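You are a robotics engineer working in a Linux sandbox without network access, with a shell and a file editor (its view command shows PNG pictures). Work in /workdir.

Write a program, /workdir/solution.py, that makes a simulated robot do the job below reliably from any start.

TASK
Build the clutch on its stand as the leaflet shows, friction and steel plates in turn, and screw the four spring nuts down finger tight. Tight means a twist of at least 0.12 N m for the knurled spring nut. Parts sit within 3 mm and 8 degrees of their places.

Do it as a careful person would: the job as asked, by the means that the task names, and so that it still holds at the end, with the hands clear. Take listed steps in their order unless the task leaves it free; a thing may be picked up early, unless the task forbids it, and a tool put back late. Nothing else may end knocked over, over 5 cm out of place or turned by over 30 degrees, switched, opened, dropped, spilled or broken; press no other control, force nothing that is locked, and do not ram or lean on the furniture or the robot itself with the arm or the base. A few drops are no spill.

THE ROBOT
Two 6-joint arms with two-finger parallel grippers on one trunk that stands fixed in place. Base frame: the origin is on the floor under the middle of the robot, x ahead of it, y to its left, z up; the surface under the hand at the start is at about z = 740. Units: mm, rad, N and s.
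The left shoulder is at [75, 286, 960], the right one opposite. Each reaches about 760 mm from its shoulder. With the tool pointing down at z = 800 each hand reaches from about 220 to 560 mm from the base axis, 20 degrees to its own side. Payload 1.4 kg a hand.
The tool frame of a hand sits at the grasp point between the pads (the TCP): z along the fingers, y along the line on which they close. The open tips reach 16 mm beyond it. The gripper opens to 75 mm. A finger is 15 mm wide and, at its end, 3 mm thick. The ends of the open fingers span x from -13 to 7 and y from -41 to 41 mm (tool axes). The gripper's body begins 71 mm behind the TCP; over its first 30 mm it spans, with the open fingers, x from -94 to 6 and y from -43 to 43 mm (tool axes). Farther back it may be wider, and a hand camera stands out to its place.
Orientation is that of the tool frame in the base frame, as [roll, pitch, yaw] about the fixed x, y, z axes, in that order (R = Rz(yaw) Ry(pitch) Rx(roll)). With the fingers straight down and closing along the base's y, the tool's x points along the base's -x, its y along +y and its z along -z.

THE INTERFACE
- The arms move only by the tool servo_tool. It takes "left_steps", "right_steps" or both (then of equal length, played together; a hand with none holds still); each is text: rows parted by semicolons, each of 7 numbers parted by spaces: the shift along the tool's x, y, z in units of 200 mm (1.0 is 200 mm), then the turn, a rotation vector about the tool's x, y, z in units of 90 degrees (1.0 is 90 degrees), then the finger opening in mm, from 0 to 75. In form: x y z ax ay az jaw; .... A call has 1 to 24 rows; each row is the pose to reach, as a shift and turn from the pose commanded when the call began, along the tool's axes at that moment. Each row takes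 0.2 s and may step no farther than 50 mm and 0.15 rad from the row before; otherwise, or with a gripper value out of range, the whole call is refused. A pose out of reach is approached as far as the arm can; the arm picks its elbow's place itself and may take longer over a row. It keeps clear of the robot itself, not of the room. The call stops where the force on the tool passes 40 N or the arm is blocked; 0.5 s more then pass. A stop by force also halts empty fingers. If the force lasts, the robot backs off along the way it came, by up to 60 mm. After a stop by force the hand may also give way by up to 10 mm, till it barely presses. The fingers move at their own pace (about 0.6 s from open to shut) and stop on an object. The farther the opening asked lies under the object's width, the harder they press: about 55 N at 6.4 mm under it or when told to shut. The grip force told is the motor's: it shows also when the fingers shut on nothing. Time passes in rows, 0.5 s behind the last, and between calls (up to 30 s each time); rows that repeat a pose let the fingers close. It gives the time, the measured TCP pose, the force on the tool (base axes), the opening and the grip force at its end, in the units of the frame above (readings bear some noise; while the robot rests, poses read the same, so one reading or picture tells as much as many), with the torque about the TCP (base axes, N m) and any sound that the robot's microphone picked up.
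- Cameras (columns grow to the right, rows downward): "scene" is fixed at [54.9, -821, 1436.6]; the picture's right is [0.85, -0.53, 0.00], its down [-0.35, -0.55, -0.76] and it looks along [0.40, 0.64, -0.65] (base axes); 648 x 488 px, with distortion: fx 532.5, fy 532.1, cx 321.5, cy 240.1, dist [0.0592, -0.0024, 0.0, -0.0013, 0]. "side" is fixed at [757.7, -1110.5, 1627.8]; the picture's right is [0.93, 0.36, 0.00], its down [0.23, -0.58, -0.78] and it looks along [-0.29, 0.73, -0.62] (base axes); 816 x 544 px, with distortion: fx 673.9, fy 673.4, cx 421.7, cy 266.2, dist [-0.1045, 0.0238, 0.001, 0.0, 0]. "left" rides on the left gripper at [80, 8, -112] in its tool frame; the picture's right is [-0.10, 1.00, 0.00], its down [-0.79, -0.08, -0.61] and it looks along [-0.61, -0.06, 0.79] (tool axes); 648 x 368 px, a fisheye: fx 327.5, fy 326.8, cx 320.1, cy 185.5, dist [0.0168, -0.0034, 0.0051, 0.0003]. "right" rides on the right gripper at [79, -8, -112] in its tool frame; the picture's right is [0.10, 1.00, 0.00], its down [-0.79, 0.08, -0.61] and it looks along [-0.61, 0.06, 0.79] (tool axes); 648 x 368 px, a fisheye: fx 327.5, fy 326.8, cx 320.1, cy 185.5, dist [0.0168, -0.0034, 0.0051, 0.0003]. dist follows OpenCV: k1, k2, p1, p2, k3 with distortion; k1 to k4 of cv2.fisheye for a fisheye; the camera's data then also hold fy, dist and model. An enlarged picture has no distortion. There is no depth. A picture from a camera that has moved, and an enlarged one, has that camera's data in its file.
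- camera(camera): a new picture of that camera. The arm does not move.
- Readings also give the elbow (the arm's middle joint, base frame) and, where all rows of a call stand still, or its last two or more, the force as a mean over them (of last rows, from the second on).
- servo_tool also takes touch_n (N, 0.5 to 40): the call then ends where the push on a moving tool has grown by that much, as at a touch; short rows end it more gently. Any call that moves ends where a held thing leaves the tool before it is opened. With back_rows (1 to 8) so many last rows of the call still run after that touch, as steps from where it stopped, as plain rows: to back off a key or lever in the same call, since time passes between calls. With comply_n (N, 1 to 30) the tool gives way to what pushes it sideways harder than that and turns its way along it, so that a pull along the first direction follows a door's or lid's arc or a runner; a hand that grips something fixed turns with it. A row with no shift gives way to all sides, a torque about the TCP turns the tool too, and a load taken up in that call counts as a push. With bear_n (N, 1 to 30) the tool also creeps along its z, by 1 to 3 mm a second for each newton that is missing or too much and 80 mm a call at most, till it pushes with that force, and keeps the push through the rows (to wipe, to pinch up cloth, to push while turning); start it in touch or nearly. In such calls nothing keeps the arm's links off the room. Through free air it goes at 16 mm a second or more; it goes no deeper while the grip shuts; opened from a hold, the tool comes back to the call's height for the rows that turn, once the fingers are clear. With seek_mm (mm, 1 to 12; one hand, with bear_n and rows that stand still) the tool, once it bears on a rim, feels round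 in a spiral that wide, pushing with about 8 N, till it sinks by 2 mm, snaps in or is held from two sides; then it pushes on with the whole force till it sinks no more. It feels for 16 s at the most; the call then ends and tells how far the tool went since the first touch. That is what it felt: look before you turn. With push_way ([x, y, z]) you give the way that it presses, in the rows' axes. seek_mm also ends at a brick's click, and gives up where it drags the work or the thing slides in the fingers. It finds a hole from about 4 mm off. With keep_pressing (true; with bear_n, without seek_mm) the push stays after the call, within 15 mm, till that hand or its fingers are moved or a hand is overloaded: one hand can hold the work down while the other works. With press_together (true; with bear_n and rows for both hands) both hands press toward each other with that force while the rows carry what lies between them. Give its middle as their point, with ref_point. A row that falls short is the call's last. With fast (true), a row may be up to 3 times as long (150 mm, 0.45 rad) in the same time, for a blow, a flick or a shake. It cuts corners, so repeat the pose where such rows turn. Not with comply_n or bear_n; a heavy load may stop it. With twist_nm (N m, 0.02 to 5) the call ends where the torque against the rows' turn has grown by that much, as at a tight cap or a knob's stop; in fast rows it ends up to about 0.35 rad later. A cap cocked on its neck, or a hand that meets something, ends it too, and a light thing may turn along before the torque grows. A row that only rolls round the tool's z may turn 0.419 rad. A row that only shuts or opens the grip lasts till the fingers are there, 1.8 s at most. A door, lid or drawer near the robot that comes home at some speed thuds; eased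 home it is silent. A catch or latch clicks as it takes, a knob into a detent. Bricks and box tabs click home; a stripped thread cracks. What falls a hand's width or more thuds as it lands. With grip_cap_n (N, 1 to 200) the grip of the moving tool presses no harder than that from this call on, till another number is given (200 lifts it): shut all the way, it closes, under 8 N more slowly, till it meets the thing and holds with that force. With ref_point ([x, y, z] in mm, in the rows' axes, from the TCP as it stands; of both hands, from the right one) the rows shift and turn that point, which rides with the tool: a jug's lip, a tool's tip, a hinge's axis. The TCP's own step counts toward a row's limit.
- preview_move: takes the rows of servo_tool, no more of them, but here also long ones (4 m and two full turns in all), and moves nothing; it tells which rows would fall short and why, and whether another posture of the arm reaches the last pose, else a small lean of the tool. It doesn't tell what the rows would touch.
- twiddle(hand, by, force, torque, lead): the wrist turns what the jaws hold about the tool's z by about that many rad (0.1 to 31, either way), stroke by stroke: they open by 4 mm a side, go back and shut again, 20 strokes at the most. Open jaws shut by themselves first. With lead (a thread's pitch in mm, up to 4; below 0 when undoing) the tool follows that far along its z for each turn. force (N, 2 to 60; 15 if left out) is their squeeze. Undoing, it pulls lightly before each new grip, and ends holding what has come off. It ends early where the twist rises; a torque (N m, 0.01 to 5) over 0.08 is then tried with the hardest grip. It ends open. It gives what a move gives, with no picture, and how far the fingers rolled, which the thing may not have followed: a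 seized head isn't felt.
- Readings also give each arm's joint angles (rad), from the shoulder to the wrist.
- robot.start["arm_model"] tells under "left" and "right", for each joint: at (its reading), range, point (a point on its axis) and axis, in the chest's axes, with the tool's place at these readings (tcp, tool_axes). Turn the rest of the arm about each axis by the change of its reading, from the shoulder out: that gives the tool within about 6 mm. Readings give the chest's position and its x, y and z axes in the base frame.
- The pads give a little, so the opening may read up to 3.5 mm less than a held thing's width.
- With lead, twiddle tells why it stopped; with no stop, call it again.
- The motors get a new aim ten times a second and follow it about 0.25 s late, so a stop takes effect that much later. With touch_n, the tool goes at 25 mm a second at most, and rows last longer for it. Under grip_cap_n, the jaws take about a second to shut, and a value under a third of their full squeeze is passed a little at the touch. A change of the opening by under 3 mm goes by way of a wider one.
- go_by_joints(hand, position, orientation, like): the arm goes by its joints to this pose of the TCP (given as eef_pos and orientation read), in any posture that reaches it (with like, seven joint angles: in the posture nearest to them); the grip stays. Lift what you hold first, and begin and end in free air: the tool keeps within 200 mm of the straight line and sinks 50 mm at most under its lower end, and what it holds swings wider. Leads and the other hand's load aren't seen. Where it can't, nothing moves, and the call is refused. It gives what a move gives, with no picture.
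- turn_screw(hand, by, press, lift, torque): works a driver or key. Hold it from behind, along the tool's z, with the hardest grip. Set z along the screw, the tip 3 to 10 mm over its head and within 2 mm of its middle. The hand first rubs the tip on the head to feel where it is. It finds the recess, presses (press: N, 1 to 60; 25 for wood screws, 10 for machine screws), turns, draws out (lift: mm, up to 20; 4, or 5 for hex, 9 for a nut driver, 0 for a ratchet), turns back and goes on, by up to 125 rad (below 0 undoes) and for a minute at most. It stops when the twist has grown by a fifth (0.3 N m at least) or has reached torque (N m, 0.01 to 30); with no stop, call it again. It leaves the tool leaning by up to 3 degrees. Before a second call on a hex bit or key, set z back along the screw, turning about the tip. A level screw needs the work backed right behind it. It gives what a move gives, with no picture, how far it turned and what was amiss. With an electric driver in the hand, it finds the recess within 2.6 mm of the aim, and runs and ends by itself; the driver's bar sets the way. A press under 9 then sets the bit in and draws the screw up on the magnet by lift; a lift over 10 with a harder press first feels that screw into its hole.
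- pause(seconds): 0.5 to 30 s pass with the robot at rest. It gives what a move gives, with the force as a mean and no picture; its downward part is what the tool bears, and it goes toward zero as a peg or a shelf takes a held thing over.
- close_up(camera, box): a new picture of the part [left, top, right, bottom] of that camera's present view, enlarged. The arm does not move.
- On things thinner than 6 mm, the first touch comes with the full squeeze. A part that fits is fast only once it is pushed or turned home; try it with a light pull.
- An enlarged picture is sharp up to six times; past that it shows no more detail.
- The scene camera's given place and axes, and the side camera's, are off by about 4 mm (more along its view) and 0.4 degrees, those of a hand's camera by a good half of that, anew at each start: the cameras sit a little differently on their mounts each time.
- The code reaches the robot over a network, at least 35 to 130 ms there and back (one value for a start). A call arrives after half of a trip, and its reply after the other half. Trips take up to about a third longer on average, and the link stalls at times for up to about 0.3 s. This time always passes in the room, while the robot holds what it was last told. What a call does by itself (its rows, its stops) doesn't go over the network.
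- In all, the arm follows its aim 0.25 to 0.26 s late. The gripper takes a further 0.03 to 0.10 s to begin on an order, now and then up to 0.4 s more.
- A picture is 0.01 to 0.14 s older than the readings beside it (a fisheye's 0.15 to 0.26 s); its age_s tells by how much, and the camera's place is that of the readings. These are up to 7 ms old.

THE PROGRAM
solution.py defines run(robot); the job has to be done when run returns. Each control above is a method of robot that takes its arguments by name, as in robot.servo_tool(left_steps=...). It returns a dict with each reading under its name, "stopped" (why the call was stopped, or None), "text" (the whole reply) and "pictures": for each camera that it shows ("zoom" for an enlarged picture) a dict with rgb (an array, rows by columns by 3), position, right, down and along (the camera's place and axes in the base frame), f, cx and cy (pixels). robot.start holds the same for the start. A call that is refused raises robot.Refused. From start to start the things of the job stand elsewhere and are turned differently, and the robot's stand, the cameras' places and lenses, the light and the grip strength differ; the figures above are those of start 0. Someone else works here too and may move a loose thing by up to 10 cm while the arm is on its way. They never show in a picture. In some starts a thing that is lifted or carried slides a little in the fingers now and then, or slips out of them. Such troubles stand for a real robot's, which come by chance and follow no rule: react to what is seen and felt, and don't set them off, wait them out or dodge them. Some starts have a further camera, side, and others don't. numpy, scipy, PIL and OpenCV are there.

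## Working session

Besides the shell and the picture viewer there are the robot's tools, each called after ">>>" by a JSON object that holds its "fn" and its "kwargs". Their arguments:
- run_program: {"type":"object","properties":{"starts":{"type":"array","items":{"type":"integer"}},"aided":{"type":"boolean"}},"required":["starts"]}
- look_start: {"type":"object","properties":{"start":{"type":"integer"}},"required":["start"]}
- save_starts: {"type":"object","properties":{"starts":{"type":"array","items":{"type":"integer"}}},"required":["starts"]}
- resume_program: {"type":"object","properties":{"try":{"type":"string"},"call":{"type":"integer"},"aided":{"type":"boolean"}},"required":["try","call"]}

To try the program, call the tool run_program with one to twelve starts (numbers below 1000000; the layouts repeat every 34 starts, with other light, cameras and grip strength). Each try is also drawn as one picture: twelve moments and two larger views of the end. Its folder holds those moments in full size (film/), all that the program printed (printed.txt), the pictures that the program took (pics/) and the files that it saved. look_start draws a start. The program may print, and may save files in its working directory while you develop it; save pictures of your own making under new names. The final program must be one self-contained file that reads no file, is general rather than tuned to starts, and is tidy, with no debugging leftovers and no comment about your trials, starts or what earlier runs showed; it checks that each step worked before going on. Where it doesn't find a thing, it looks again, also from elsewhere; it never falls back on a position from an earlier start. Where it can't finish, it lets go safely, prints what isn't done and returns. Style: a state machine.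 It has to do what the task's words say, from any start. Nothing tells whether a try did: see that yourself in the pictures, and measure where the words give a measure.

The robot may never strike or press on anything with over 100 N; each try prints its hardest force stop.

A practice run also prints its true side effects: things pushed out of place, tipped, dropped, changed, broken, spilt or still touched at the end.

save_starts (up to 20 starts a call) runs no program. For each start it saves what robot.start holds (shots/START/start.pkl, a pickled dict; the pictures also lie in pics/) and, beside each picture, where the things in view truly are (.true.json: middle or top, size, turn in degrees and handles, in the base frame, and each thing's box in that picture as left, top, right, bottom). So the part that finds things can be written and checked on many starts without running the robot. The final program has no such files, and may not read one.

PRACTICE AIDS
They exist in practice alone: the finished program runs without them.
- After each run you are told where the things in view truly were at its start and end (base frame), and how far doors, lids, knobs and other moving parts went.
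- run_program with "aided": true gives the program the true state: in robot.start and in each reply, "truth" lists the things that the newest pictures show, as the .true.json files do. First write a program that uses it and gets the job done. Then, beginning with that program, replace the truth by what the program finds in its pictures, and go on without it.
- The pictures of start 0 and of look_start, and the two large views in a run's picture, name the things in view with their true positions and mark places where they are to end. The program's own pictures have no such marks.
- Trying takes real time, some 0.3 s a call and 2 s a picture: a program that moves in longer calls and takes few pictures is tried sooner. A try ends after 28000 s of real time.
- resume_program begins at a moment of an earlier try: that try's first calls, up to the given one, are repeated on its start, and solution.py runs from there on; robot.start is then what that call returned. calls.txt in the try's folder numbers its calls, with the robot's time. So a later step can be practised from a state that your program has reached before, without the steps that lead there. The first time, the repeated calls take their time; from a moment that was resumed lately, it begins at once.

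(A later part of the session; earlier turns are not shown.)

```bash
cd /workdir; cat exp/h2.py; cat exp/h4.py; cat exp/kd.py
```

```text
# kind, seat, entry, release
STEPS=[(BUSH,10,42.5,10),(BASKET,10,30,10),(WASHER,28,42.5,32.5),(HUB,19,40,19),(FRICTION_PLATE,22.75,44,42),(STEEL_PLATE,25.75,44,42.5),(FRICTION_PLATE,27.5,44,42),(STEEL_PLATE,30.5,44,42.5),(FRICTION_PLATE,32.3,44,42),(PRESSURE_PLATE,35.3,71.3,57),(BEARING,47.5,53,51)]+[(SPRING,42.3,71.3,44)]*4+[(NUT,59.75,71.3,71)]*4
GATE={BUSH:39,BASKET:28.5,WASHER:39,HUB:30,FRICTION_PLATE:38.5,STEEL_PLATE:39,PRESSURE_PLATE:71.3,BEARING:52.3,SPRING:71.3,NUT:71.3}
TOL={BASKET:1.5,SPRING:1.5,PRESSURE_PLATE:1.2,WASHER:1.2,FRICTION_PLATE:1.0,STEEL_PLATE:1.0}
class K(J):
    def pic(s,v,items,tag):
        s.k+=1; name='%03d_%s'%(s.k,tag.replace(' ','')); overlay(v,items,name)
        pickle.dump(dict(rgb=s.robot.last['pictures']['zoom']['rgb'],f=v.f,cx=v.centre[0],cy=v.centre[1],eye=v.eye,tool=s.arm.tool,opening=s.arm.opening,Ts=[T for _,T in items],built=[(p.kind.name,p.T) for p in s.room.built],stand=s.room.stand,truth=s.robot.truth),open(name+'.pk','wb'))
    def points(s,jaw=None):
        P=hand_points(s.arm.opening if jaw is None else max(jaw,s.arm.opening))
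        return P if s.held is None else np.vstack([P,carry(s.hold,s.held.skin())])
    def go(s,goal,jaw=None): s.arm.rush(s.room.route(s.arm,goal,s.points(jaw)),jaw)
    def use(s,arm):
        if arm is not s.arm: s.go(s.parking(s.arm)); print('  parked',s.arm.tool[:3,3],(s.arm.aim-s.arm.q)/DEG,'next was',arm.tool[:3,3],(arm.aim-arm.q)/DEG); arm.read(s.robot.last); print('   now',arm.tool[:3,3]); s.arm=arm
    def first(s,poses,jaw=None,need=8):
        ok=(s.arm.solve(poses)[1]>0)&(s.room.space(poses,s.points(jaw))>need)
        if not ok.any(): raise Trouble('no vantage')
        return poses[ok.argmax()]
    def vantage(s,tool,d,jaw=None):
        return s.first([pose(unit(EZ*(1-k)-tool[:3,2]*k)*d*m)@tool for m in (1,1.3,1.6) for k in (.6,.9,.3,0)]+[hand_pose(tool[:3,3],s.arm.bearing(tool[:3,3]),t)@pose([0,0,-d]) for t in (15,30,45)],jaw)
    def mate(s,kind):
        b={p.kind:p for p in s.room.built}
        return b.get({FRICTION_PLATE:BASKET,STEEL_PLATE:HUB,PRESSURE_PLATE:HUB,SPRING:HUB,NUT:HUB,BEARING:PRESSURE_PLATE,PIN:BEARING,BASKET:BUSH}.get(kind))
    def seat(s,step):
        kind,z=STEPS[step][:2]; m=s.mate(kind); S=s.room.stand
        T=inv(S)@m.T if m else np.eye(4)
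        T=S@pose([*T[:2,3],z])@spin(yaw_of(T))
        if kind in(SPRING,NUT): T=T@pose([*POSTS[sum(p.kind is kind for p in s.room.built)],0])
        return T
    def places(s,arm,step,hold,width):
        kind,z,entry,release=STEPS[step]
        turns=np.arange(0,360,15 if kind in(BASKET,) else kind.period or 15)
        tools=np.array([raised(s.seat(step),release-z)@spin(a)@inv(hold) for a in turns])
        r=rate(s.room,arm,[raised(T,4*(kind in(FRICTION_PLATE,STEEL_PLATE))) for T in tools],width+2*LET_GO)
        r[arm.solve([raised(T,entry-release+10) for T in tools])[1]<0]=-10
        return turns[r.argmax()],r.max()
    def plan(s,step):
        kind=STEPS[step][0]; best=(0,)
        for part in [p for p in s.room.loose if p.kind is kind]:
            G=grasps(part)
            for arm in (s.R,s.L):
                r=rate(s.room,arm,[part.T@g.local for g in G],[g.opening for g in G])
                for i in np.argsort(-r)[:25]:
                    if r[i]<=max(0,best[0]): break
                    turn,rp=s.places(arm,step,inv(G[i].local),G[i].width)
                    sc=min(r[i],rp+2)-(arm is not s.arm) if rp>0 else 0
                    if sc>best[0]: best=(sc,arm,part,G[i])
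        if len(best)==1: raise Trouble('no plan')
        return best[1:]
    def assembly(s):
        S=s.room.stand
        return alone(STAND)+[(p.kind.shape,inv(S)@p.T) for p in s.room.built]
    def measure(s,part,tag,doubt,span=12,turns=(0,),others=()):
        k=part.kind; v=s.arm.look(part.middle,k.radius+span+4); v.blockers+=list(others); b=alone(k.shape)
        f=locate(v,b,part.T,doubt,span,turns,1 if k.large else .5)
        s.pic(v,[(b,f.T)],tag+k.name); print('  %s m=%.2f'%(tag,f.match),step_to(part.T,f.T)/[1,1,1,DEG,DEG,DEG]); return f
    def pick(s,arm,part,g):
        s.use(arm); k=part.kind; tool=part.T@g.local
        print('%d %s %s yaw %.0f tilt %.0f'%(s.step,k.name,arm.side,hand_yaw(tool),hand_tilt(tool)),'call',s.robot.n)
        V=s.vantage(tool,75 if k.large else 45,g.opening); s.go(V,g.opening); e=arm.tool[:3,3]-V[:3,3]; print('  rush',e,'settle',arm.settle(V,tries=1))
        f=s.measure(part,'see',[10,10,4,1,1,10],15,(-6,0,6) if k.period else (0,))
        part.T=pose(f.T[:3,3])@spin(yaw_of(f.T)); tool=part.T@g.local
        up=min(14,k.height-k.pinch+k.reach+4)
        for i in range(4):
            e1=arm.settle(arm.tool_at(arm.nodded(arm.angles_for([tool])[0],up)),(1.5,2),tries=2)
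            f=s.measure(part,'hover',[3,3,2,1,1,3],5); part.T=pose(f.T[:3,3])@spin(yaw_of(f.T)); tool=part.T@g.local
            gap=arm.tool[2,3]-tool[2,3]; e1=step_to(tool,arm.tool_at(arm.nodded(arm.links,-gap)))[:3]
            if norm(e1[:2])<1.8: break
        e2=[arm.dip(gap+.5)-gap]
        gap=arm.tool[2,3]-tool[2,3]
        if gap>1: e2.append(arm.dip(gap,False)-gap)
        e2=np.array(e2)
        arm.grip(max(0,g.width-10)); at=arm.tool
        print('  down',e1,e2,'shut',arm.tool[:3,3]-tool[:3,3],arm.opening,arm.squeeze)
        if arm.opening<g.width-4: s.measure(part,'missed',[3,3,2,1,1,3],5); raise Trouble('missed')
        s.room.loose.remove(part); s.held=part; s.hold=inv(at)@part.T; s.width=g.width
        U=s.first([pose([-d*np.cos(hand_yaw(tool)*DEG),-d*np.sin(hand_yaw(tool)*DEG),45])@tool for d in (0,10,20,30)],need=-5)
        arm.rush(arm.angles_for([U])); e=arm.glide(U); arm.sag=(arm.angles_for([U])[0]-arm.links)*k.large; print('  lift',e,arm.force)
        s.inhand()
    def inhand(s):
        part=s.held; part.T=s.arm.tool@s.hold
        f=s.measure(part,'hand',[3,3,3,4,4,4],4); s.hold=inv(s.arm.tool)@f.T
    def true(s,k): return [ (t['centre'],t['yaw'],t['tilt']) for t in s.robot.truth if NAMES[t['name']] is k and norm(np.array(t['centre'][:2])-s.room.stand[:2,3])<60][-1:]
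    def site(s,tag='site',doubt=[5,5,5,1,1,1],radius=85):
        S=s.room.stand; v=s.arm.look(S[:3,3]+EZ*25,radius)
        if s.held: v.blockers.append((s.held.kind.shape,s.arm.tool@s.hold))
        b=s.assembly(); f=locate(v,b,S,doubt,2*doubt[0],tries=3)
        s.pic(v,[(b,f.T)],tag); print('  %s m=%.2f'%(tag,f.match),step_to(S,f.T)/[1,1,1,DEG,DEG,DEG]); s.room.shift(f.T); return v
    def place(s):
        arm=s.arm; part=s.held; k,z,entry,release=STEPS[s.step]
        turn,r=s.places(arm,s.step,s.hold,s.width)
        at=lambda h: raised(s.seat(s.step),h-z)@spin(turn)@inv(s.hold)
        top=max([42.5]+[p.T[2,3]-s.room.stand[2,3]+p.kind.height for p in s.room.built])
        H=at(top+(25 if k.large else 14)); print('  place r=%.1f yaw %.0f tilt %.0f'%(r,hand_yaw(H),hand_tilt(H)),'call',s.robot.n)
        if k in(BASKET,HUB,PRESSURE_PLATE): H=s.first([pose(-H[:3,2]*b)@H@pose([0,d,0]) for b in (0,20,40) for d in (115,-115)])
        s.go(H); arm.settle(H,tries=1); s.inhand(); s.site()
        if k in(BASKET,HUB,PRESSURE_PLATE): arm.settle(at(top+20),tries=1)
        gate=GATE[k]; bias=np.zeros(3); aims=[]
        hs=np.arange(release-3*(k in(FRICTION_PLATE,STEEL_PLATE)),release+15,.5); sp=s.room.space([at(h) for h in hs],hand_points(s.width+2*LET_GO))
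        release=hs[np.argmax(sp>1.2)] if (sp>1.2).any() else release; print('  release',release,sp.max())
        if k in(FRICTION_PLATE,STEEL_PLATE): gate=release-2.5
        if k is BEARING: gate=release-1.5
        for attempt in range(3):
            for i in range(6):
                aims.append(at(gate)[:3,3]); P=arm.tool_at(arm.nodded(arm.angles_for([pose(bias+np.mean(aims[-3:] if i else aims[-1:],0)-aims[-1])@at(gate)])[0],3.5)); arm.settle(P,(9,9),tries=1)
                if i==0: arm.settle(P,(1,1.5),tries=2); aims=[]
                s.site('align',[1.5,1.5,1,.3,.3,.5],70 if k.large else 60)
                N=arm.tool_at(arm.nodded(arm.links,at(gate)[2,3]-arm.tool[2,3])); m=step_to(pose(bias)@at(gate)@s.hold,N@s.hold)/[1,1,1,DEG,DEG,DEG]
                gap=arm.tool[2,3]-at(gate)[2,3]; print('    miss',m,'gap %.1f'%gap,s.true(k))
                if norm(m[:2])<TOL.get(k,.8) and gap>1: break
            if release>gate+1:
                h=release; e=[]; break
            d=arm.dip(gap+7); print('    dip %.1f gap %.1f'%(d,gap),arm.force); s.site('dipped',[1.5,1.5,1,.3,.3,.5],70); h=gate+arm.tool[2,3]-at(gate)[2,3]; print('    h %.1f'%h,s.true(k)); e=[]
            if h<gate-2: break
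            arm.glide(raised(arm.tool,5)); bias=(1.2 if attempt==0 else -1.2)*carry(spin(hand_yaw(P)),EX)
        if h>release+1:
            e.append(arm.glide(at(release-1),pace=4)); h=release-1+e[-1][2]
        print('  down',*e,'h',h,arm.force)
        arm.grip(s.width+2*LET_GO); s.held=None; arm.sag=np.zeros(6)
        tool=arm.tool; arm.glide(raised(tool,max(top,entry)-h+5)); part.T=s.seat(s.step)@spin(turn)
        V=s.vantage(raised(tool,10),70); s.go(V)
        s.room.built.append(part); v=s.site('after'); s.room.built.pop()
        v.neighbours=[(sh,s.room.stand@T) for sh,T in s.assembly()]
        f=best_of(locate(v,alone(k.shape),raised(part.T,d),[3,3,3,3,3,4],5,tries=3) for d in np.arange(0,gate-z+6,5)); s.pic(v,[(alone(k.shape),f.T)],'built'+k.name)
        print('  built m=%.2f n=%d'%(f.match,f.count),show(inv(s.room.stand)@f.T),[ (t['centre'],t['yaw'],t['tilt']) for t in s.robot.truth if NAMES[t['name']] is k and norm(np.array(t['centre'][:2])-s.room.stand[:2,3])<60])
        if abs((inv(s.room.stand)@f.T)[2,3]-z)>2.5: raise Trouble('not built')
        if k.period: part.T=part.T@spin(yaw_of(inv(part.T)@f.T))
        s.room.built.append(part); s.step+=1
def resume(robot,path,cls=K):
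    robot=Rec(robot); j=load(open(path,'rb').read(),robot); j.__class__=cls; robot.n=j.__dict__.get('n',26); j.__dict__.setdefault('held',None); return j
def save(j): j.n=j.robot.n; dump(j,'s%d.pkl'%j.n)
def run(robot):
    j=resume(robot,'/workdir/runs/025_start0/s349.pkl'); j.room.board=(j.room.board[0]-6,)+j.room.board[1:]
    while j.step<15:
        j.pick(*j.plan(j.step)); j.place(); save(j)
    j.room.loose+=[Part(NUT,pose([380,-20,751.]))]; j.pick(*j.plan(j.step)); save(j)


def nuts(j): return [(t['centre'],t['yaw'],t['tilt']) for t in j.robot.truth if 'nut' in t['name'] and t['centre'][2]>800]
def over_stud(j,tol=.7):
    s=j; arm=j.arm; k=NUT; s.step=15; z=59.75; gate=71.9
    seat=lambda: s.seat(15)@pose([-POSTS[0][0],-POSTS[0][1],0])@pose([*POSTS[0],0])
    yaw0=arm.bearing(seat()[:3,3])+s.start_yaw
    turn=yaw0-hand_yaw(seat()@inv(s.hold))
    at=lambda h: raised(seat(),h-z)@spin(turn)@inv(s.hold)
    H=at(86); s.go(H); arm.settle(H,tries=1); s.inhand(); s.site(); aims=[]
    for i in range(7):
        aims.append(at(gate)[:3,3]); P=arm.tool_at(arm.nodded(arm.angles_for([pose(np.mean(aims[-3:],0)-aims[-1])@at(gate)])[0],3.5)); arm.settle(P,(9,9),tries=1,gain=.3)
        if i==0: arm.settle(P,(1,1.5),tries=2); aims=[]
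        s.site('align',[1.5,1.5,1,.3,.3,.5],60)
        N=arm.tool_at(arm.nodded(arm.links,at(gate)[2,3]-arm.tool[2,3])); m=step_to(at(gate)@s.hold,N@s.hold)/[1,1,1,DEG,DEG,DEG]
        gap=arm.tool[2,3]-at(gate)[2,3]; print('    miss',m,'gap %.1f'%gap,nuts(j))
        if norm(m[:2])<tol and gap>1: break
    d=arm.dip(gap+6); print('    dip %.1f gap %.1f'%(d,gap),arm.force); s.site('dipped',[1.5,1.5,1,.3,.3,.5],60); print('    h %.1f'%(gate+arm.tool[2,3]-at(gate)[2,3]),nuts(j))
    return at
def take_nut(j,tilt):
    part=Part(NUT,pose([378,-20,751.])); j.room.loose.append(part)
    G=[g for g in grasps(part) if abs(hand_tilt(part.T@g.local)-tilt)<1]
    r=rate(j.room,j.R,[part.T@g.local for g in G],G[0].opening); j.step=15
    j.pick(j.R,part,G[r.argmax()])
def swing(arm,base,centre,a,b,pace=17):
    angles=np.linspace(a,b,int(np.ceil(abs(b-a)/pace))+1)
    path=arm.angles_for([pose(centre)@spin(t)@pose(-centre)@base for t in angles])
    ways=np.clip(np.gradient(path,axis=0)/(0.4*DEG),-1,1)
    return list(path+ways*arm.FRICTION)
def run(robot):
    j=resume(robot,'/workdir/runs/027_start0/s422.pkl'); arm=j.arm; j.start_yaw=60
    np.set_printoptions(precision=2)
    take_nut(j,0); at=over_stud(j,.9); save(j); j.held=None
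    h=68; A=140; centre=(at(h)@j.hold)[:3,3]
    def report(tag):
        T=arm.tool; print(tag,'t %.0f'%j.robot.t,'pos',(T@j.hold)[:3,3]-centre,'yaw %.0f'%hand_yaw(T),'open %.1f sq %.0f'%(arm.opening,arm.squeeze),'F',arm.force,'tz %.2f'%arm.torque[2],'lag %.2f'%((arm.aim-arm.q)[5]/DEG),[l for l in j.robot.last['text'].split('\n') if 'sound' in l])
    f=swing(arm,at(h-1),centre,0,-A); print(arm.send(f[1:]+f[-1:],13.5,fast=True)); report('first')
    for k in range(30):
        if k%2==0:
            v=arm.look(centre,40); z=nuts(j); print('    ',z); j.pic(v,[],'nut')
            if z: h=z[0][0][2]-5.9-766.3
        b=swing(arm,at(h),centre,-A,0); f=swing(arm,at(h),centre,0,-A)
        mid=(b[-1]+f[0])/2
        rows=[arm.aim]+b[1:]+[mid,mid]+f[1:]+f[-1:]; jaws=[25]*(len(b)+1)+[13.5]*(len(f)+1)
        st=arm.send(rows,jaws,fast=True); report('s%d %s'%(k,st))
        if st: break
        if abs(arm.torque[2])>.3 and h<62: k+=100; n=getattr(j,'tight',0); j.tight=n+1
        if getattr(j,'tight',0)>2: break
    v=arm.look(centre,40); print('    ',nuts(j)); j.pic(v,[],'nut')
exec(open('/workdir/lib.py').read())
def kdata():
    out={}
    for f in sorted(glob.glob('/workdir/runs/03[0-9]_start*/k1.pkl')):
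        d=pickle.load(open(f,'rb')); n=int(f.split('start')[1].split('/')[0])
        for e in d['D']:
            e['rgb']=cv2.imdecode(e['png'],1)
        out[n]=d
    return out
def kview(e): return View(e,e['eye'],[(sh,e['tool']@T) for sh,T in fingers(e['opening'])+alone(PALM)])
NAMES={'bronze bush':BUSH,'clutch basket':BASKET,'thrust washer':WASHER,'clutch hub':HUB,'friction plate':FRICTION_PLATE,'steel plate':STEEL_PLATE,'pressure plate':PRESSURE_PLATE,'release bearing':BEARING,'clutch spring':SPRING,'lifter pin':PIN,'knurled spring nut':NUT}
def rview(d,e):
    B=inv(d['S']); return View(e,B@e['eye'],[(sh,B@e['tool']@T) for sh,T in fingers(e['opening'])+alone(PALM)])
def rtruth(d):
    S0=d['S'][:3,3]-d['off']; return [(NAMES[t['name']],np.array(t['centre'])-S0,t['tilt'],t['yaw']) for t in d['truth']]
```

```bash
cd /workdir; cat exp/p1.py; cat exp/m1.py; cat lib.py; cat sheet.py; ls runs | tail -30; ls start0/pics; cat exp/v10.py | head -60
```

```text
exec(open('/workdir/exp/kd.py').read())
class Rob:
    def __init__(s,st): s.start=st
def setup(n):
    st=pickle.load(open(f'/workdir/shots/{n}/start.pkl','rb')); T={}
    for f in glob.glob(f'/workdir/shots/{n}/pics/*.true.json'):
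        j=json.load(open(f)); j=j if isinstance(j,list) else j['things']
        for t in j: T[(t['name'],tuple(t['centre']))]=t
    T=list(T.values()); w=[t for t in T if t['name']=='thrust washer'][0]['centre']; S=np.array([w[0]+187,w[1]-112,766.])
    arms=[Arm(Rob(st),s) for s in ('right','left')]
    for a in arms: a.frame=pose(-S)
    room=Room(); room.trunk=pose(-S); room.leaflet=pose([max([150]+[t['centre'][0]-S[0]+40 for t in T]),0,-26]),230
    for t in T:
        k=NAMES[t['name']]
        if 15<t['tilt']%90<60 and t['tilt']<70 or 110<t['tilt']<170:
            c=np.array(t['centre'])-S; t['tilt']=min(t['tilt'],180-t['tilt']); t['yaw']=180 if c[0]<-215 else 0 if c[0]>85 else 90*np.sign(c[1])
        room.loose.append(Part(k,pose(np.array(t['centre'])-S)@spin(t['yaw'])@pose(R=rot(EY*t['tilt']*DEG))@pose(-EZ*k.height/2),.6))
    return S,arms,room
if __name__=='__main__':
  for n in map(int,sys.argv[1:]):
    S,arms,room=setup(n); builder=min(arms,key=lambda a:norm(a.span(np.zeros(3)))); out=[]; t0=time.time()
    for p in [p for p in room.loose if not p.kind.large and p.kind is not BUSH and norm(p.middle)<200 and hemmed_in(arms,room,p)]:
        b=max([make_plan(room,a,builder,STEPS[0],p,[]) for a in arms],key=lambda p:p.rating)
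        if b.grasp is None: out.append('**early NOPLAN %s %s**'%(p.kind.name,p.middle.round())); continue
        T=b.spot@inv(b.grasp.local); m=Part(p.kind,T).middle; tool=p.T@b.grasp.local
        out.append('{%s %s %s t%.0f %.0f>%.0f @%.0f,%.0f res%.0f r%.0f}'%(p.kind.name,p.middle.round(),b.arm.side[0],tilt_of(p.T),hand_tilt(tool),hand_tilt(b.spot),m[0],m[1],tilt_of(T),b.rating))
        p.T=pose([*m[:2],-16]) if abs(tilt_of(T)-90)>50 else T
    for step in STEPS:
        if step.kind is NUT: room.loose.append(Part(NUT,pose([-90,100,-16])))
        for move in range(4):
            P=[make_plan(room,a,builder,step,p,[]) for p in room.loose if p.kind is step.kind for a in arms]
            if not P: out.append('(%s?)'%step.kind.name); break
            b=max(P,key=lambda p:p.rating)
            if b.grasp is None: out.append('**%s NOPLAN %s t%.0f**'%(step.kind.name,b.part.middle.round(),tilt_of(b.part.T))); room.loose.remove(b.part); break
            room.loose.remove(b.part); tool=b.part.T@b.grasp.local
            if b.spot is None:
                out.append('%s%s%.0f/%.0f'%(step.kind.name.split()[-1][:2] if not step.kind.large else step.kind.name[:2],b.arm.side[0].upper(),hand_tilt(tool),b.rating)); break
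            T=b.spot@inv(b.grasp.local); m=Part(step.kind,T).middle; lean=tilt_of(T) if step.kind is PIN else min(tilt_of(T),180-tilt_of(T))
            out.append('[%s %s t%.0f %.0f>%.0f @%.0f,%.0f res%.0f r%.0f]'%(step.kind.name,b.arm.side[0],tilt_of(b.part.T),hand_tilt(tool),hand_tilt(b.spot),m[0],m[1],lean,b.rating))
            if lean<40: T=pose([*m[:2],-16+6.5*(step.kind in PLATES)])@spin(yaw_of(T))
            else: T=pose([*m[:2],-16+step.kind.radius-(step.kind is PIN)])@spin(np.arctan2(T[1,2],T[0,2])/DEG)@pose(R=rot(EY*(76 if step.kind is PIN else 90)*DEG))@pose(-EZ*step.kind.height/2)
            room.loose.append(Part(step.kind,T))
        room.built.append(Part(step.kind,step.datum(room)@step.places(room)[0]))
    print(n,S[:2],builder.side,' '.join(out),'%.0fs'%(time.time()-t0),flush=True)


def run(robot):
    robot=Rec(robot); R,L=Arm(robot,'right'),Arm(robot,'left'); D=[]
    for a in (R,L): a.frame=ORIGIN; a.find_fingers()
    L.rush(L.angles_for([hand_pose((330,130,960),-90,48)]))
    for yaw,tilt,p in ((0,0,(390,-120,880)),(-70,0,(330,-200,880)),(70,0,(330,-60,880)),(0,30,(440,-120,880))):
        R.rush(R.angles_for([hand_pose(p,yaw,tilt)])); R.glide(hand_pose(p,yaw,tilt))
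        for c,r in (((30,0,-100),150),):
            v=L.look(carry(R.tool,c),r); pic=robot.last['pictures']['zoom']
            D.append(dict(rgb=pic['rgb'],f=v.f,cx=v.centre[0],cy=v.centre[1],eye=v.eye,tool=R.tool,mount=R.mount))
    pickle.dump(D,open('m1.pkl','wb'))
"""dev: exec the source modules into one namespace, plus drawing helpers"""
import glob as _g
for _f in sorted(_g.glob('/workdir/src/[a-z]_*.py')): exec(compile(open(_f).read(),_f,'exec'))
import pickle,sys,time,json,glob,os
from sheet import sheet
np.set_printoptions(precision=2,suppress=True,linewidth=200)
def draw(view,items,up=1,gain=1.0):
    im=np.clip(view.rgb*gain,0,255).astype(np.uint8)
    if up!=1: im=cv2.resize(im,None,fx=up,fy=up,interpolation=cv2.INTER_CUBIC)
    for body,T in items:
        P,px,n=view.outline(body,T)
        if not len(P): continue
        off,st=view.nearest_edges(px,n,2)
        for u,o,s in zip(px,off,st):
            c=(0,255,0) if s>0 and abs(o)<1.0 else (255,0,255)
            x,y=np.round((u+0.5)*up-0.5).astype(int); im[y:y+1+(up>1),x:x+1+(up>1)]=c
    return im
def one(shape): return [(shape,np.eye(4))]
def tune(build,params,data,doubt=[20,20,20,5,5,5],steps=(1.0,0.5,0.25),fixed=(),others=None):
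    """data: list of [view,T]; coordinate search of the dimensions"""
    def total(p,keep=False):
        try: b=one(build(**p)); s=0
        except Exception: return 0
        for x in data:
            f=refine([x[0]],b,x[1],x[1],doubt,(3,2)); s+=f.match
            if keep: x[1]=f.T
        return s/len(data)
    best=total(params,True)
    for st in steps:
        for k in params:
            if k in fixed: continue
            for sg in (1,-1):
                moved=False
                for _ in range(4):
                    p=dict(params); p[k]+=sg*st; s=total(p)
                    if s>best+1e-4: params=p; best=s; moved=True
                    else: break
                if moved: break
            best=total(params,True)
    print('%.3f'%best,{k:round(v,2) for k,v in params.items()},flush=True)
    return params
def pk(run,n):
    f=glob.glob(f'/workdir/runs/{run:03d}_*/{n:03d}_*.pk')[0]; d=pickle.load(open(f,'rb'))
    d['view']=View(d,d['eye'],[(sh,d['tool']@T) for sh,T in fingers(d['opening'])+alone(PALM)]); d['name']=f.split('/')[-1][4:-3]; return d
def show(T): return step_to(np.eye(4),T)/[1,1,1,DEG,DEG,DEG]
import sys, numpy as np
from PIL import Image, ImageDraw
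def sheet(files, out, cols=3, scale=1.0, labels=None):
    ims=[Image.open(f).convert('RGB') if isinstance(f,str) else Image.fromarray(f) for f in files]
    ims=[i.resize((int(i.width*scale),int(i.height*scale)),Image.LANCZOS) for i in ims]
    w=max(i.width for i in ims); h=max(i.height for i in ims)
    rows=(len(ims)+cols-1)//cols
    S=Image.new('RGB',(w*cols,h*rows))
    d=ImageDraw.Draw(S)
    for k,i in enumerate(ims):
        S.paste(i,((k%cols)*w,(k//cols)*h))
        l=labels[k] if labels else (files[k][-28:] if isinstance(files[k],str) else str(k))
        d.text(((k%cols)*w+3,(k//cols)*h+3),str(l),fill=(255,255,0))
    S.save(out)
if __name__=='__main__':
    sheet(sys.argv[4:],sys.argv[1],int(sys.argv[2]),float(sys.argv[3]))
015_start0
016_start0
017_start0
018_start0
019_start0
020_start0
021_start0
022_start0
023_start0
024_start0
025_start0
026_start0
027_start0
028_start0
029_start0
030_start7
031_start13
031_start17
031_start2
031_start20
031_start23
031_start29
031_start3
031_start31
031_start4
031_start5
031_start8
032_start33
033_start2
034_start0
000_left.json
000_left.png
000_right.json
000_right.png
000_scene.json
000_scene.png
000_side.json
000_side.png
exec(open('/workdir/exp/kd.py').read())
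exec(open('/workdir/exp/v7.py').read().split('for n in map')[0].split('\n',1)[1])
for n in map(int,sys.argv[2:]):
    d=K[n]; room=Room(); TR=rtruth(d); t0=time.time()
    for k,e in enumerate(d['D']):
        if e['tag']!='close': continue
        v=rview(d,e); c=v.at_height([[324,324]],-16)[0]; C,f=register(v,FIXTURE,c,[8,8,3,.5,.5,1],20,1)
        P=distinct(detect(v,room)); t=e['t']; tc=np.array(t['centre'])-(d['S'][:3,3]-d['off']); 
        p=min(P,key=lambda p:norm((p.middle-tc)[:2])) if P else None
        tl=lambda x:min(x,180-x) if p.kind is not PIN else x
        bad=p is None or p.kind is not NAMES[t['name']] or abs(tl(tilt_of(p.T))-tl(t['tilt']))>8 or abs(p.middle[2]-tc[2])>2.5
        extra=[(q.kind.name,round(q.match,2),round(tilt_of(q.T))) for q in P if q is not p]
        if bad or extra: print(n,k,'BAD' if bad else 'ok ',t['name'],t['tilt'],'reg %.2f %d'%(f.match,f.count),p and (p.kind.name,round(p.match,2),round(tilt_of(p.T)),(p.middle-tc).round(1).tolist()),extra)
        if bad or any(q.kind in(NUT,PIN) for q in P if q is not p) or t['tilt']>5: ims.append(draw(v,[(alone(q.kind.shape),q.T) for q in P]+[(FIXTURE,ORIGIN)])[140:500,140:500]); lab.append('%d.%d'%(n,k))
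    print('   t',(time.time()-t0)/8)
sheet(ims,sys.argv[1],5,1,lab)
```

View /workdir/start0/pics/000_scene.png

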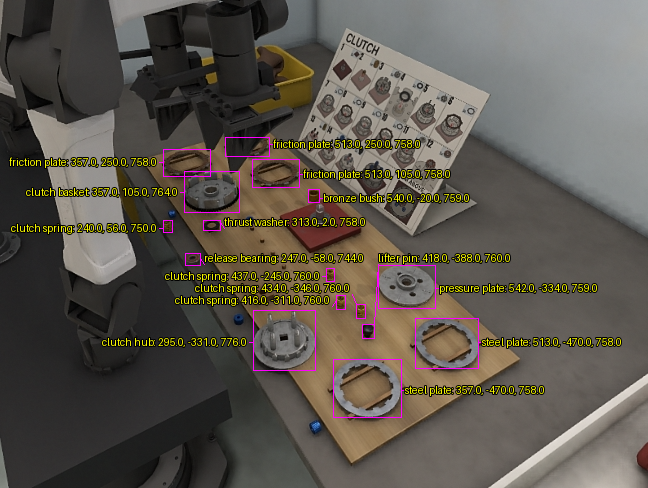

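```bash
cd /workdir; cat exp/k1.py; cat exp/v7.py; cat exp/v9.py; cat runs/029_start0/printed.txt | head -70
```

```text
def run(robot):
    robot=Rec(robot); g=Rig(robot); D=[]; TR={}; t0=time.time()
    def snap(tag,*a,**kw):
        v=g.arm.look(*a); p=robot.last['pictures']['zoom']
        for t in robot.truth: TR[(t['name'],tuple(np.round(np.array(t['centre'])/8)))]=t
        D.append(dict(tag=tag,png=cv2.imencode('.png',p['rgb'])[1],f=v.f,cx=v.centre[0],cy=v.centre[1],eye=v.eye,true_eye=eye_of(p),tool=g.arm.tool,opening=g.arm.opening,side=g.arm.side,**kw)); return v
    print([a.find_fingers() for a in g.arms])
    g.arm=g.right; g.use(g.left); g.find_stand(); print('found',show(g.room.stand),robot.n)
    for arm,ys in ((g.left,(400,190)),(g.right,(0,-230,-460))):
        g.use(arm); g.calibrate(); S=g.room.stand[:3,3]; g.room.leaflet=S[0]+150
        for k,y in enumerate(ys):
            for x in (-215,10)[::(-1)**k]:
                g.face(S+[x,y,-16],370,0,0); snap('survey')
    print(show(g.room.stand),len(g.sightings),[np.r_[a.offsets/DEG,a.shift] for a in g.arms],robot.n,robot.t,time.time()-t0)
    T=list(TR.values()); w=[t for t in T if t['name']=='thrust washer'][0]['centre']
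    S0=np.array([w[0]+187,w[1]-112,766.]); off=g.room.stand[:3,3]-S0; print('off',off)
    for t in T:
        if max(t['size'])>60: g.room.bumps.append(ring(0,58,0,t['foot_top_z'][1]+off[2],*(t['centre']+off)[:2]))
    odd=sorted([t for t in T if max(t['size'])<60],key=lambda t:-(t['tilt']>5)*2-(t['centre'][2]<754)-(t['name'][0] in 'lbr'))[:8]
    for t in sorted(odd,key=lambda t:t['centre'][1]):
        c=t['centre']+off
        try:
            g.use(g.left if c[1]>30 else g.right); g.face(c,200,jaw=40); snap('close',c,60,t=t)
        except Trouble as e: print('no look',t['name'],c,e)
    pickle.dump(dict(D=D,S=g.room.stand,off=off,truth=T),open('k1.pkl','wb')); print(robot.n,robot.t,time.time()-t0)
exec(open('/workdir/exp/kd.py').read())
K=kdata(); ims=[];lab=[]
def compare(tag,P,TR,all=False):
    seen=set()
    for p in P:
        i=np.argmin([norm(t[1][:2]-p.middle[:2]) for t in TR]); t=TR[i]; e=p.middle-t[1]
        good=t[0] is p.kind and norm(e[:2])<12
        if good: seen.add(i)
        if all or (not good and p.kind is not NUT) or (good and (abs(min(t[2],180-t[2] if p.kind is not PIN else 180)-min(tilt_of(p.T),180-tilt_of(p.T) if p.kind is not PIN else 180))>15 or norm(e)>6)): print('  ',tag,'ok ' if good else 'BAD',p.kind.name,'%.2f'%p.match,p.middle,'tilt %.0f'%tilt_of(p.T),'|',t[0].name,e,t[2])
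    return seen
for n in map(int,sys.argv[1:]):
    d=K[n]; room=Room(); V=[]; TR=rtruth(d); t0=time.time()
    for k,e in enumerate(d['D']):
        if e['tag']!='survey': continue
        v=rview(d,e); c=v.at_height([[324,170]],-16)[0]; C,f=register(v,FIXTURE,c,[10,10,4,1,1,1.5],25,1.5); V.append(v)
    room.leaflet=find_leaflet(V); print(n,'leaflet',show(room.leaflet[0])[[0,1,5]],round(room.leaflet[1]))
    P=distinct([p for v in V for p in detect(v,room)]); seen=compare('',P,TR)
    print('  missed',[(t[0].name,t[1]) for i,t in enumerate(TR) if i not in seen],'nuts',[(p.middle.round().tolist(),round(tilt_of(p.T)),round(p.match,2)) for p in P if p.kind is NUT],'pin',[round(p.match,2) for p in P if p.kind is PIN],round(time.time()-t0))
exec(open('/workdir/exp/kd.py').read())
K=kdata(); d=K[2]; v=rview(d,d['D'][2]); c=v.at_height([[324,170]],-16)[0]; C,f=register(v,FIXTURE,c,[10,10,4,1,1,1.5],25,1.5); print(show(C),f.match, circles(v,Room()))
xs, ys, z = np.arange(-140.0, 140, 2), np.arange(60.0, 460, 2), BOARD_TOP + 6
rgb, seen = from_above(v, xs, ys, z)
tone = 8 * np.sqrt(rgb + 6)
gx, gy = cv2.Sobel(tone, -1, 0, 1) / 4, cv2.Sobel(tone, -1, 1, 0) / 4
slope = np.sqrt((gx ** 2 + gy ** 2).sum(2))
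weight = cv2.erode(seen.astype(np.float32), None) / (slope + 1) / (slope + 12)
dx, dy = np.mgrid[-32:33, -32:33] * 2.0
angle= 2 * np.arctan2(dy, dx); ims=[rgb.clip(0,255).astype(np.uint8)]
for radius in (39.6,49.5, 58):
    band = np.exp(-0.5 * ((np.hypot(dx, dy) - radius) / 1.8) ** 2)
    parts = ((gx ** 2 - gy ** 2, np.cos(angle)), (2 * gx * gy, np.sin(angle)))
    s=sum(cv2.filter2D(g.sum(2) * weight, -1, band * k / band.sum()) for g, k in parts); ims.append(np.dstack([(s*500).clip(0,255).astype(np.uint8)]*3)); print(s.max())
sheet(ims,'v/s.png',2,3)
15 spring nut right yaw 45 tilt -0 call 422
  rush [ 1.24 -1.21  1.09] settle [3.08 0.38 2.91]
  see m=0.33 [-2.11  0.24 -2.58  0.13  0.23 -0.07]
  hover m=0.33 [-0.42  1.18 -0.42  0.    0.18  0.  ]
  down [1.32 0.34 0.11] [-0.48] shut [0.78 0.34 0.46] 14.8 43.6
  lift [-1.07 -0.8  -1.01] [-1.2 -1.7 -0.4]
  hand m=0.36 [-0.33 -0.32  0.09 -0.09  0.58 -0.01]
  hand m=0.36 [ 0.03 -0.2   0.3  -0.01 -0.09  0.  ]
  site m=0.34 [-0.52  0.25 -1.35 -0.78 -0.06  0.5 ]
  align m=0.30 [-0.15 -1.41  0.05 -0.15 -0.04 -0.15]
    miss [0.17 1.38 0.03 0.05 0.19 0.24] gap 4.6 [([478.0, -91.0, 849.0], 77.0, 1)]
  align m=0.31 [ 1.05 -0.01  0.29 -0.08 -0.07 -0.02]
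    miss [-0.44 -0.59  0.03 -0.03  0.24 -0.04] gap 6.0 [([478.0, -93.0, 851.0], 77.0, 1)]
    dip 8.3 gap 6.0 [-3.7 -1.2  2.5]
  dipped m=0.33 [-0.67 -0.35 -0.65 -0.12 -0.04  0.01]
    h 70.3 [([477.0, -93.0, 843.0], 77.0, 1)]
None
first t 702 pos [ 1.01  0.38 -1.37] yaw -52 open 15.1 sq 14 F [0.7 0.4 0.4] tz 0.03 lag 0.55 []
     [([477.0, -91.0, 839.0], -63.0, 1)]
s0 None t 708 pos [ 0.43  1.24 -2.42] yaw -52 open 15.6 sq 12 F [2.  1.  0.3] tz 0.03 lag 0.46 []
s1 None t 713 pos [ 0.04  1.66 -3.94] yaw -52 open 15.2 sq 10 F [ 1.  -0.3 -0.5] tz 0.04 lag 0.45 []
     [([478.0, -91.0, 838.0], 19.0, 1)]
s2 None t 718 pos [ 0.01  1.64 -4.25] yaw -52 open 15.2 sq 11 F [ 1.7  1.  -0.2] tz 0.01 lag 0.54 []
s3 None t 724 pos [ 0.01  1.41 -3.94] yaw -52 open 15.2 sq 11 F [ 3.2  1.7 -0.2] tz 0.03 lag 0.39 []
     [([478.0, -92.0, 837.0], 104.0, 0)]
s4 None t 729 pos [-0.48  1.7  -5.96] yaw -53 open 15.2 sq 10 F [-0.6  0.8 -0.7] tz 0.02 lag 0.30 []
s5 None t 734 pos [ 0.01  1.99 -5.56] yaw -53 open 15.3 sq 11 F [ 0.6  1.1 -0.4] tz 0.04 lag 0.14 []
     [([478.0, -91.0, 836.0], -174.0, 0)]
s6 None t 740 pos [ 0.63  0.84 -6.3 ] yaw -52 open 15.4 sq 11 F [2.5 0.5 0.9] tz 0.01 lag 0.52 []
s7 None t 745 pos [ 0.39  1.26 -6.71] yaw -53 open 15.4 sq 11 F [ 1.9  0.9 -0.1] tz 0.05 lag 0.27 []
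     [([478.0, -91.0, 836.0], -89.0, 1)]
s8 None t 750 pos [-0.77  1.31 -7.94] yaw -53 open 15.3 sq 16 F [-1.8  0.1  0. ] tz 0.03 lag 0.32 []
s9 None t 756 pos [ 0.27  1.3  -7.12] yaw -53 open 15.3 sq 16 F [ 2.8  1.1 -0.1] tz 0.05 lag 0.35 []
     [([478.0, -91.0, 835.0], -5.0, 0)]
s10 None t 761 pos [ 0.07  1.8  -7.45] yaw -52 open 15.3 sq 15 F [2.4 2.5 0.6] tz 0.06 lag 0.65 []
s11 None t 767 pos [ 0.06  1.3  -6.63] yaw -52 open 15.3 sq 16 F [1.4 0.8 1.2] tz 0.00 lag 0.72 []
     [([478.0, -91.0, 834.0], 77.0, 0)]
s12 None t 772 pos [ 0.07  1.44 -9.44] yaw -52 open 15.4 sq 12 F [ 4.1  0.4 -0.3] tz -0.02 lag 0.35 []
s13 None t 778 pos [ 0.11  1.91 -8.26] yaw -53 open 15.4 sq 11 F [1.9 0.7 0.5] tz -0.02 lag 0.00 []
     [([478.0, -91.0, 833.0], 160.0, 0)]
s14 None t 783 pos [ 2.07  1.01 -9.38] yaw -53 open 15.5 sq 15 F [2.4 0.4 0.2] tz 0.04 lag 0.40 []
s15 None t 788 pos [ 2.68  0.26 -8.24] yaw -52 open 15.4 sq 15 F [2.  0.6 0.3] tz 0.03 lag 0.83 []
     [([478.0, -91.0, 833.0], 72.0, 0)]
s16 None t 794 pos [ 2.18  0.6  -8.26] yaw -52 open 15.4 sq 14 F [2.  0.9 1. ] tz 0.09 lag 0.61 []
s17 None t 799 pos [ 2.73  0.04 -9.85] yaw -52 open 15.4 sq 13 F [ 2.3  0.6 -0.8] tz 0.09 lag 0.73 []
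     [([478.0, -91.0, 833.0], 67.0, 0)]
s18 None t 805 pos [ 2.35  0.57 -7.69] yaw -52 open 15.4 sq 13 F [2.4 0.7 0.2] tz 0.10 lag 0.77 []
s19 None t 810 pos [ 2.33  0.53 -7.48] yaw -52 open 15.0 sq 14 F [3.  1.1 0.6] tz 0.05 lag 0.95 []
     [([478.0, -91.0, 833.0], 65.0, 0)]
s20 None t 815 pos [ 2.18  0.28 -9.77] yaw -52 open 15.0 sq 13 F [ 1.9  0.7 -0.8] tz 0.05 lag 0.75 []
s21 None t 821 pos [ 2.15  0.42 -9.27] yaw -52 open 15.1 sq 13 F [2.5 0.8 0.2] tz 0.06 lag 0.71 []
     [([479.0, -91.0, 833.0], 64.0, 0)]
s22 None t 826 pos [ 2.2   0.47 -9.18] yaw -52 open 15.0 sq 13 F [2.5 1.  0.6] tz 0.03 lag 0.96 []
s23 None t 831 pos [ 2.27 -0.1  -8.96] yaw -53 open 15.0 sq 13 F [2.7 1.4 0.2] tz 0.07 lag 0.37 []
     [([478.0, -91.0, 833.0], 63.0, 0)]
s24 None t 837 pos [ 2.23  0.42 -9.58] yaw -52 open 15.0 sq 13 F [ 1.2  0.9 -0.4] tz 0.08 lag 0.77 []
s25 None t 842 pos [ 2.58  0.19 -9.36] yaw -52 open 15.0 sq 13 F [3.3 1.3 1. ] tz 0.07 lag 0.54 []
     [([478.0, -91.0, 833.0], 62.0, 0)]
s26 None t 848 pos [ 2.71 -0.23 -9.34] yaw -52 open 15.0 sq 13 F [0.2 0.9 1. ] tz 0.06 lag 0.48 []
s27 None t 853 pos [ 2.12  0.49 -9.98] yaw -52 open 15.0 sq 13 F [ 2.8 -0.1  0.7] tz 0.05 lag 0.66 []
     [([478.0, -91.0, 833.0], 61.0, 0)]
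s28 None t 858 pos [ 2.41  0.55 -7.89] yaw -52 open 15.0 sq 13 F [ 1.9 -0.2  1. ] tz 0.05 lag 0.78 []
s29 None t 864 pos [ 2.47  0.15 -8.07] yaw -52 open 15.0 sq 13 F [3.5 0.6 0.5] tz 0.04 lag 0.52 []
     [([478.0, -91.0, 833.0], 60.0, 0)]
```

```bash
cd /workdir; ls runs/029_start0 runs/029_start0/pics | head -60; head -8 runs/029_start0/calls.txt | cut -c1-200; tail -3 runs/029_start0/calls.txt | cut -c1-300; df -h /workdir | tail -1; du -sh runs; nproc; free -g; cat runs/029_start0/pics/$(ls runs/029_start0/pics | grep json | head -1)
```

```text
runs/029_start0:
144_seespringnut.jpg
144_seespringnut.pk
145_hoverspringnut.jpg
145_hoverspringnut.pk
146_handspringnut.jpg
146_handspringnut.pk
147_handspringnut.jpg
147_handspringnut.pk
148_site.jpg
148_site.pk
149_align.jpg
149_align.pk
150_align.jpg
150_align.pk
151_dipped.jpg
151_dipped.pk
152_nut.jpg
152_nut.pk
153_nut.jpg
153_nut.pk
154_nut.jpg
154_nut.pk
155_nut.jpg
155_nut.pk
156_nut.jpg
156_nut.pk
157_nut.jpg
157_nut.pk
158_nut.jpg
158_nut.pk
159_nut.jpg
159_nut.pk
160_nut.jpg
160_nut.pk
161_nut.jpg
161_nut.pk
162_nut.jpg
162_nut.pk
163_nut.jpg
163_nut.pk
164_nut.jpg
164_nut.pk
165_nut.jpg
165_nut.pk
166_nut.jpg
166_nut.pk
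167_nut.jpg
167_nut.pk
calls.txt
film
film.png
pics
printed.txt
s444.pkl
solution.py

runs/029_start0/pics:
482_zoom.json
482_zoom.png
1 0.1 s close_up
2 0.3 s close_up
3 3.3 s servo_tool
4 5.3 s servo_tool
5 5.4 s close_up
6 7.3 s servo_tool
7 7.3 s close_up
8 10.0 s servo_tool
489 858.4 s servo_tool
490 863.7 s servo_tool
491 863.8 s close_up
/dev/vda        252G  3.4G   78G   5% /
1.8G	runs
2
               total        used        free      shared  buff/cache   available
Mem:               3           0           3           0           0           3
Swap:              0           0           0
{"position": [356.1, -59.7, 1002.2], "right": [0.2115, 0.9773, 0.0138], "down": [0.5868, -0.1383, 0.7978], "along": [0.7816, -0.1607, -0.6027], "f": 871.1, "cx": 395.7, "cy": 584.2, "age_s": 0.215}
```

```bash
cd /workdir; cut -c1-260 runs/028_start0/printed.txt | head -60; cat exp/h3.py
```

```text
15 spring nut right yaw 45 tilt -0 call 422
  rush [ 1.8 -1.   1.8] settle [2.7 0.2 0.8]
  see m=0.32 [-2.6  0.3 -2.7  0.1  0.3 -0.1]
  hover m=0.34 [ 0.4  0.7 -0.2 -0.   0.1  0. ]
  down [-1.3 -0.9  0.1] [-0.5] shut [-1.2 -0.4  0.5] 14.6 44.1
  lift [-1.3 -1.4  0.4] [-0.2 -0.9  0. ]
  hand m=0.36 [-0.9  0.4  0.2  0.1  0.7 -0. ]
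  hand m=0.35 [-0.1 -0.1  0.1 -0.1  0.   0. ]
  site m=0.34 [-0.3 -0.6 -1.1 -0.9  0.2  0.4]
  align m=0.29 [-0.5 -1.  -0.  -0.1  0.   0. ]
    miss [ 0.   1.2 -0.   0.   0.1 -0.2] gap 3.2 [([477.0, -91.0, 849.0], 18.0, 1)]
  align m=0.30 [ 0.1  0.5 -0.4 -0.1 -0.   0.2]
    miss [ 1.2 -0.3  0.   0.2  0.1 -0.2] gap 7.5 [([479.0, -92.0, 852.0], 18.0, 2)]
  align m=0.31 [ 0.9 -0.4  0.1 -0.1  0.1  0.1]
    miss [-1.5  0.1  0.   0.1 -0.3 -0.2] gap -0.7 [([475.0, -92.0, 844.0], 18.0, 1)]
  align m=0.31 [-1.   0.8  0.2 -0.  -0.   0.2]
    miss [-0.4 -2.2 -0.  -0.3  0.4  0.1] gap 5.6 [([478.0, -94.0, 850.0], 18.0, 1)]
  align m=0.31 [ 0.4 -0.5 -0.1 -0.  -0.1  0. ]
    miss [ 0.   0.7  0.   0.1 -0.2  0.1] gap 0.3 [([477.0, -92.0, 845.0], 18.0, 1)]
  align m=0.31 [ 0.5  1.2 -0.   0.   0.1  0.1]
    miss [ 0.6 -0.9  0.   0.  -0.  -0.1] gap 5.2 [([479.0, -92.0, 850.0], 18.0, 1)]
  align m=0.31 [-0.3 -0.5 -0.   0.   0.1 -0. ]
    miss [-0.1  0.   0.   0.  -0.1  0.1] gap 3.2 [([477.0, -92.0, 848.0], 18.0, 1)]
    dip 6.9 gap 3.2 [0.5 0.4 0.3]
  dipped m=0.32 [-0.3 -0.3 -0.4  0.   0.1  0.1]
    h 68.6 [([477.0, -92.0, 841.0], 18.0, 0)]
t: 765.3 ['fingers rolled: 3.107']
  tw m=0.23 [-1.1  3.5  2.9 -0.2 -0.2  0. ]
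   t 765 [-23.2   9.3  54.8  -3.2   0.7 -99.4] 67.7 [([478.0, -90.0, 839.0], -156.0, 3)]
t: 839.1 ['fingers rolled: 3.526']
  tw m=0.25 [ 0.  -1.7 -1.2  0.4 -0.1 -0.4]
   t 839 [ -18.8   11.3   54.2   -2.1   -1.1 -124. ] 45.4 [([477.0, -92.0, 838.0], 14.0, 0)]
  [459] stopped: the arm has no room for the strokes
t: 869.3 ['fingers rolled: 0.925']
  tw m=0.24 [ 1.1 -2.   0.8  0.1 -0.2 -0. ]
   t 869 [ -19.1   15.3   47.5   -2.    -0.6 -121.4] 14.5 [([477.0, -92.0, 838.0], -35.0, 0)]


def creep(arm,goal,joints,log):
    """brings the tool point to goal with three joints"""
    T,points,axes=arm.chain.frames(arm.links+arm.offsets)
    J=np.cross(axes[0],T[0,:3,3]-points[0])[joints].T
    want=arm.links.copy(); want[joints]+=np.linalg.solve(J,goal-arm.tool[:3,3])
    lever=np.ones(6); lever[joints]=norm(J,axis=0)
    for it in range(6):
        e=want-arm.links; way=np.sign(e)*(abs(e)*lever>0.15)
        if not way.any(): break
        turned=(way!=0)&(way!=arm.taut)
        slack=np.where(turned,way*arm.FRICTION*np.where(arm.taut==0,.6,1.4),0)+np.where(way!=0,-way*arm.BACKLASH-arm.play,0)*-1
        arm.taut=np.where(way!=0,way,arm.taut); q0=arm.q.copy(); a0=arm.aim.copy()
        arm.move([arm.aim+abs(way)*e+slack]*2)
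        log.append((it,e*lever,(arm.aim-a0)*lever,(arm.q-q0)*lever,(arm.aim-arm.q)/DEG))
    return it
def run(robot):
    j=resume(robot,'/workdir/runs/021_start0/s166.pkl'); arm=j.arm; rng=np.random.default_rng(0)
    S=j.room.stand; H=hand_pose(S[:3,3]+[0,0,95],20,15); j.go(H); arm.settle(H,tries=1); j.site(); arm.taut=np.zeros(6)
    np.set_printoptions(precision=2)
    for k in range(10):
        js=[0,1,2] if k<5 else [0,1,3]
        if k==5: arm.settle(H,tries=1); arm.taut=np.zeros(6)
        goal=arm.tool[:3,3]+rng.uniform(-2,2,3); log=[]
        n=creep(arm,goal,js,log); print('target',k,'its',n,'miss',arm.tool[:3,3]-goal)
        for it,e,da,dq,lag in log: print('   e',e[js],'daim',da[js],'dq',dq[js],'lag',lag)
        j.site('chk',[1.5,1.5,1,.3,.3,.5],70)
```

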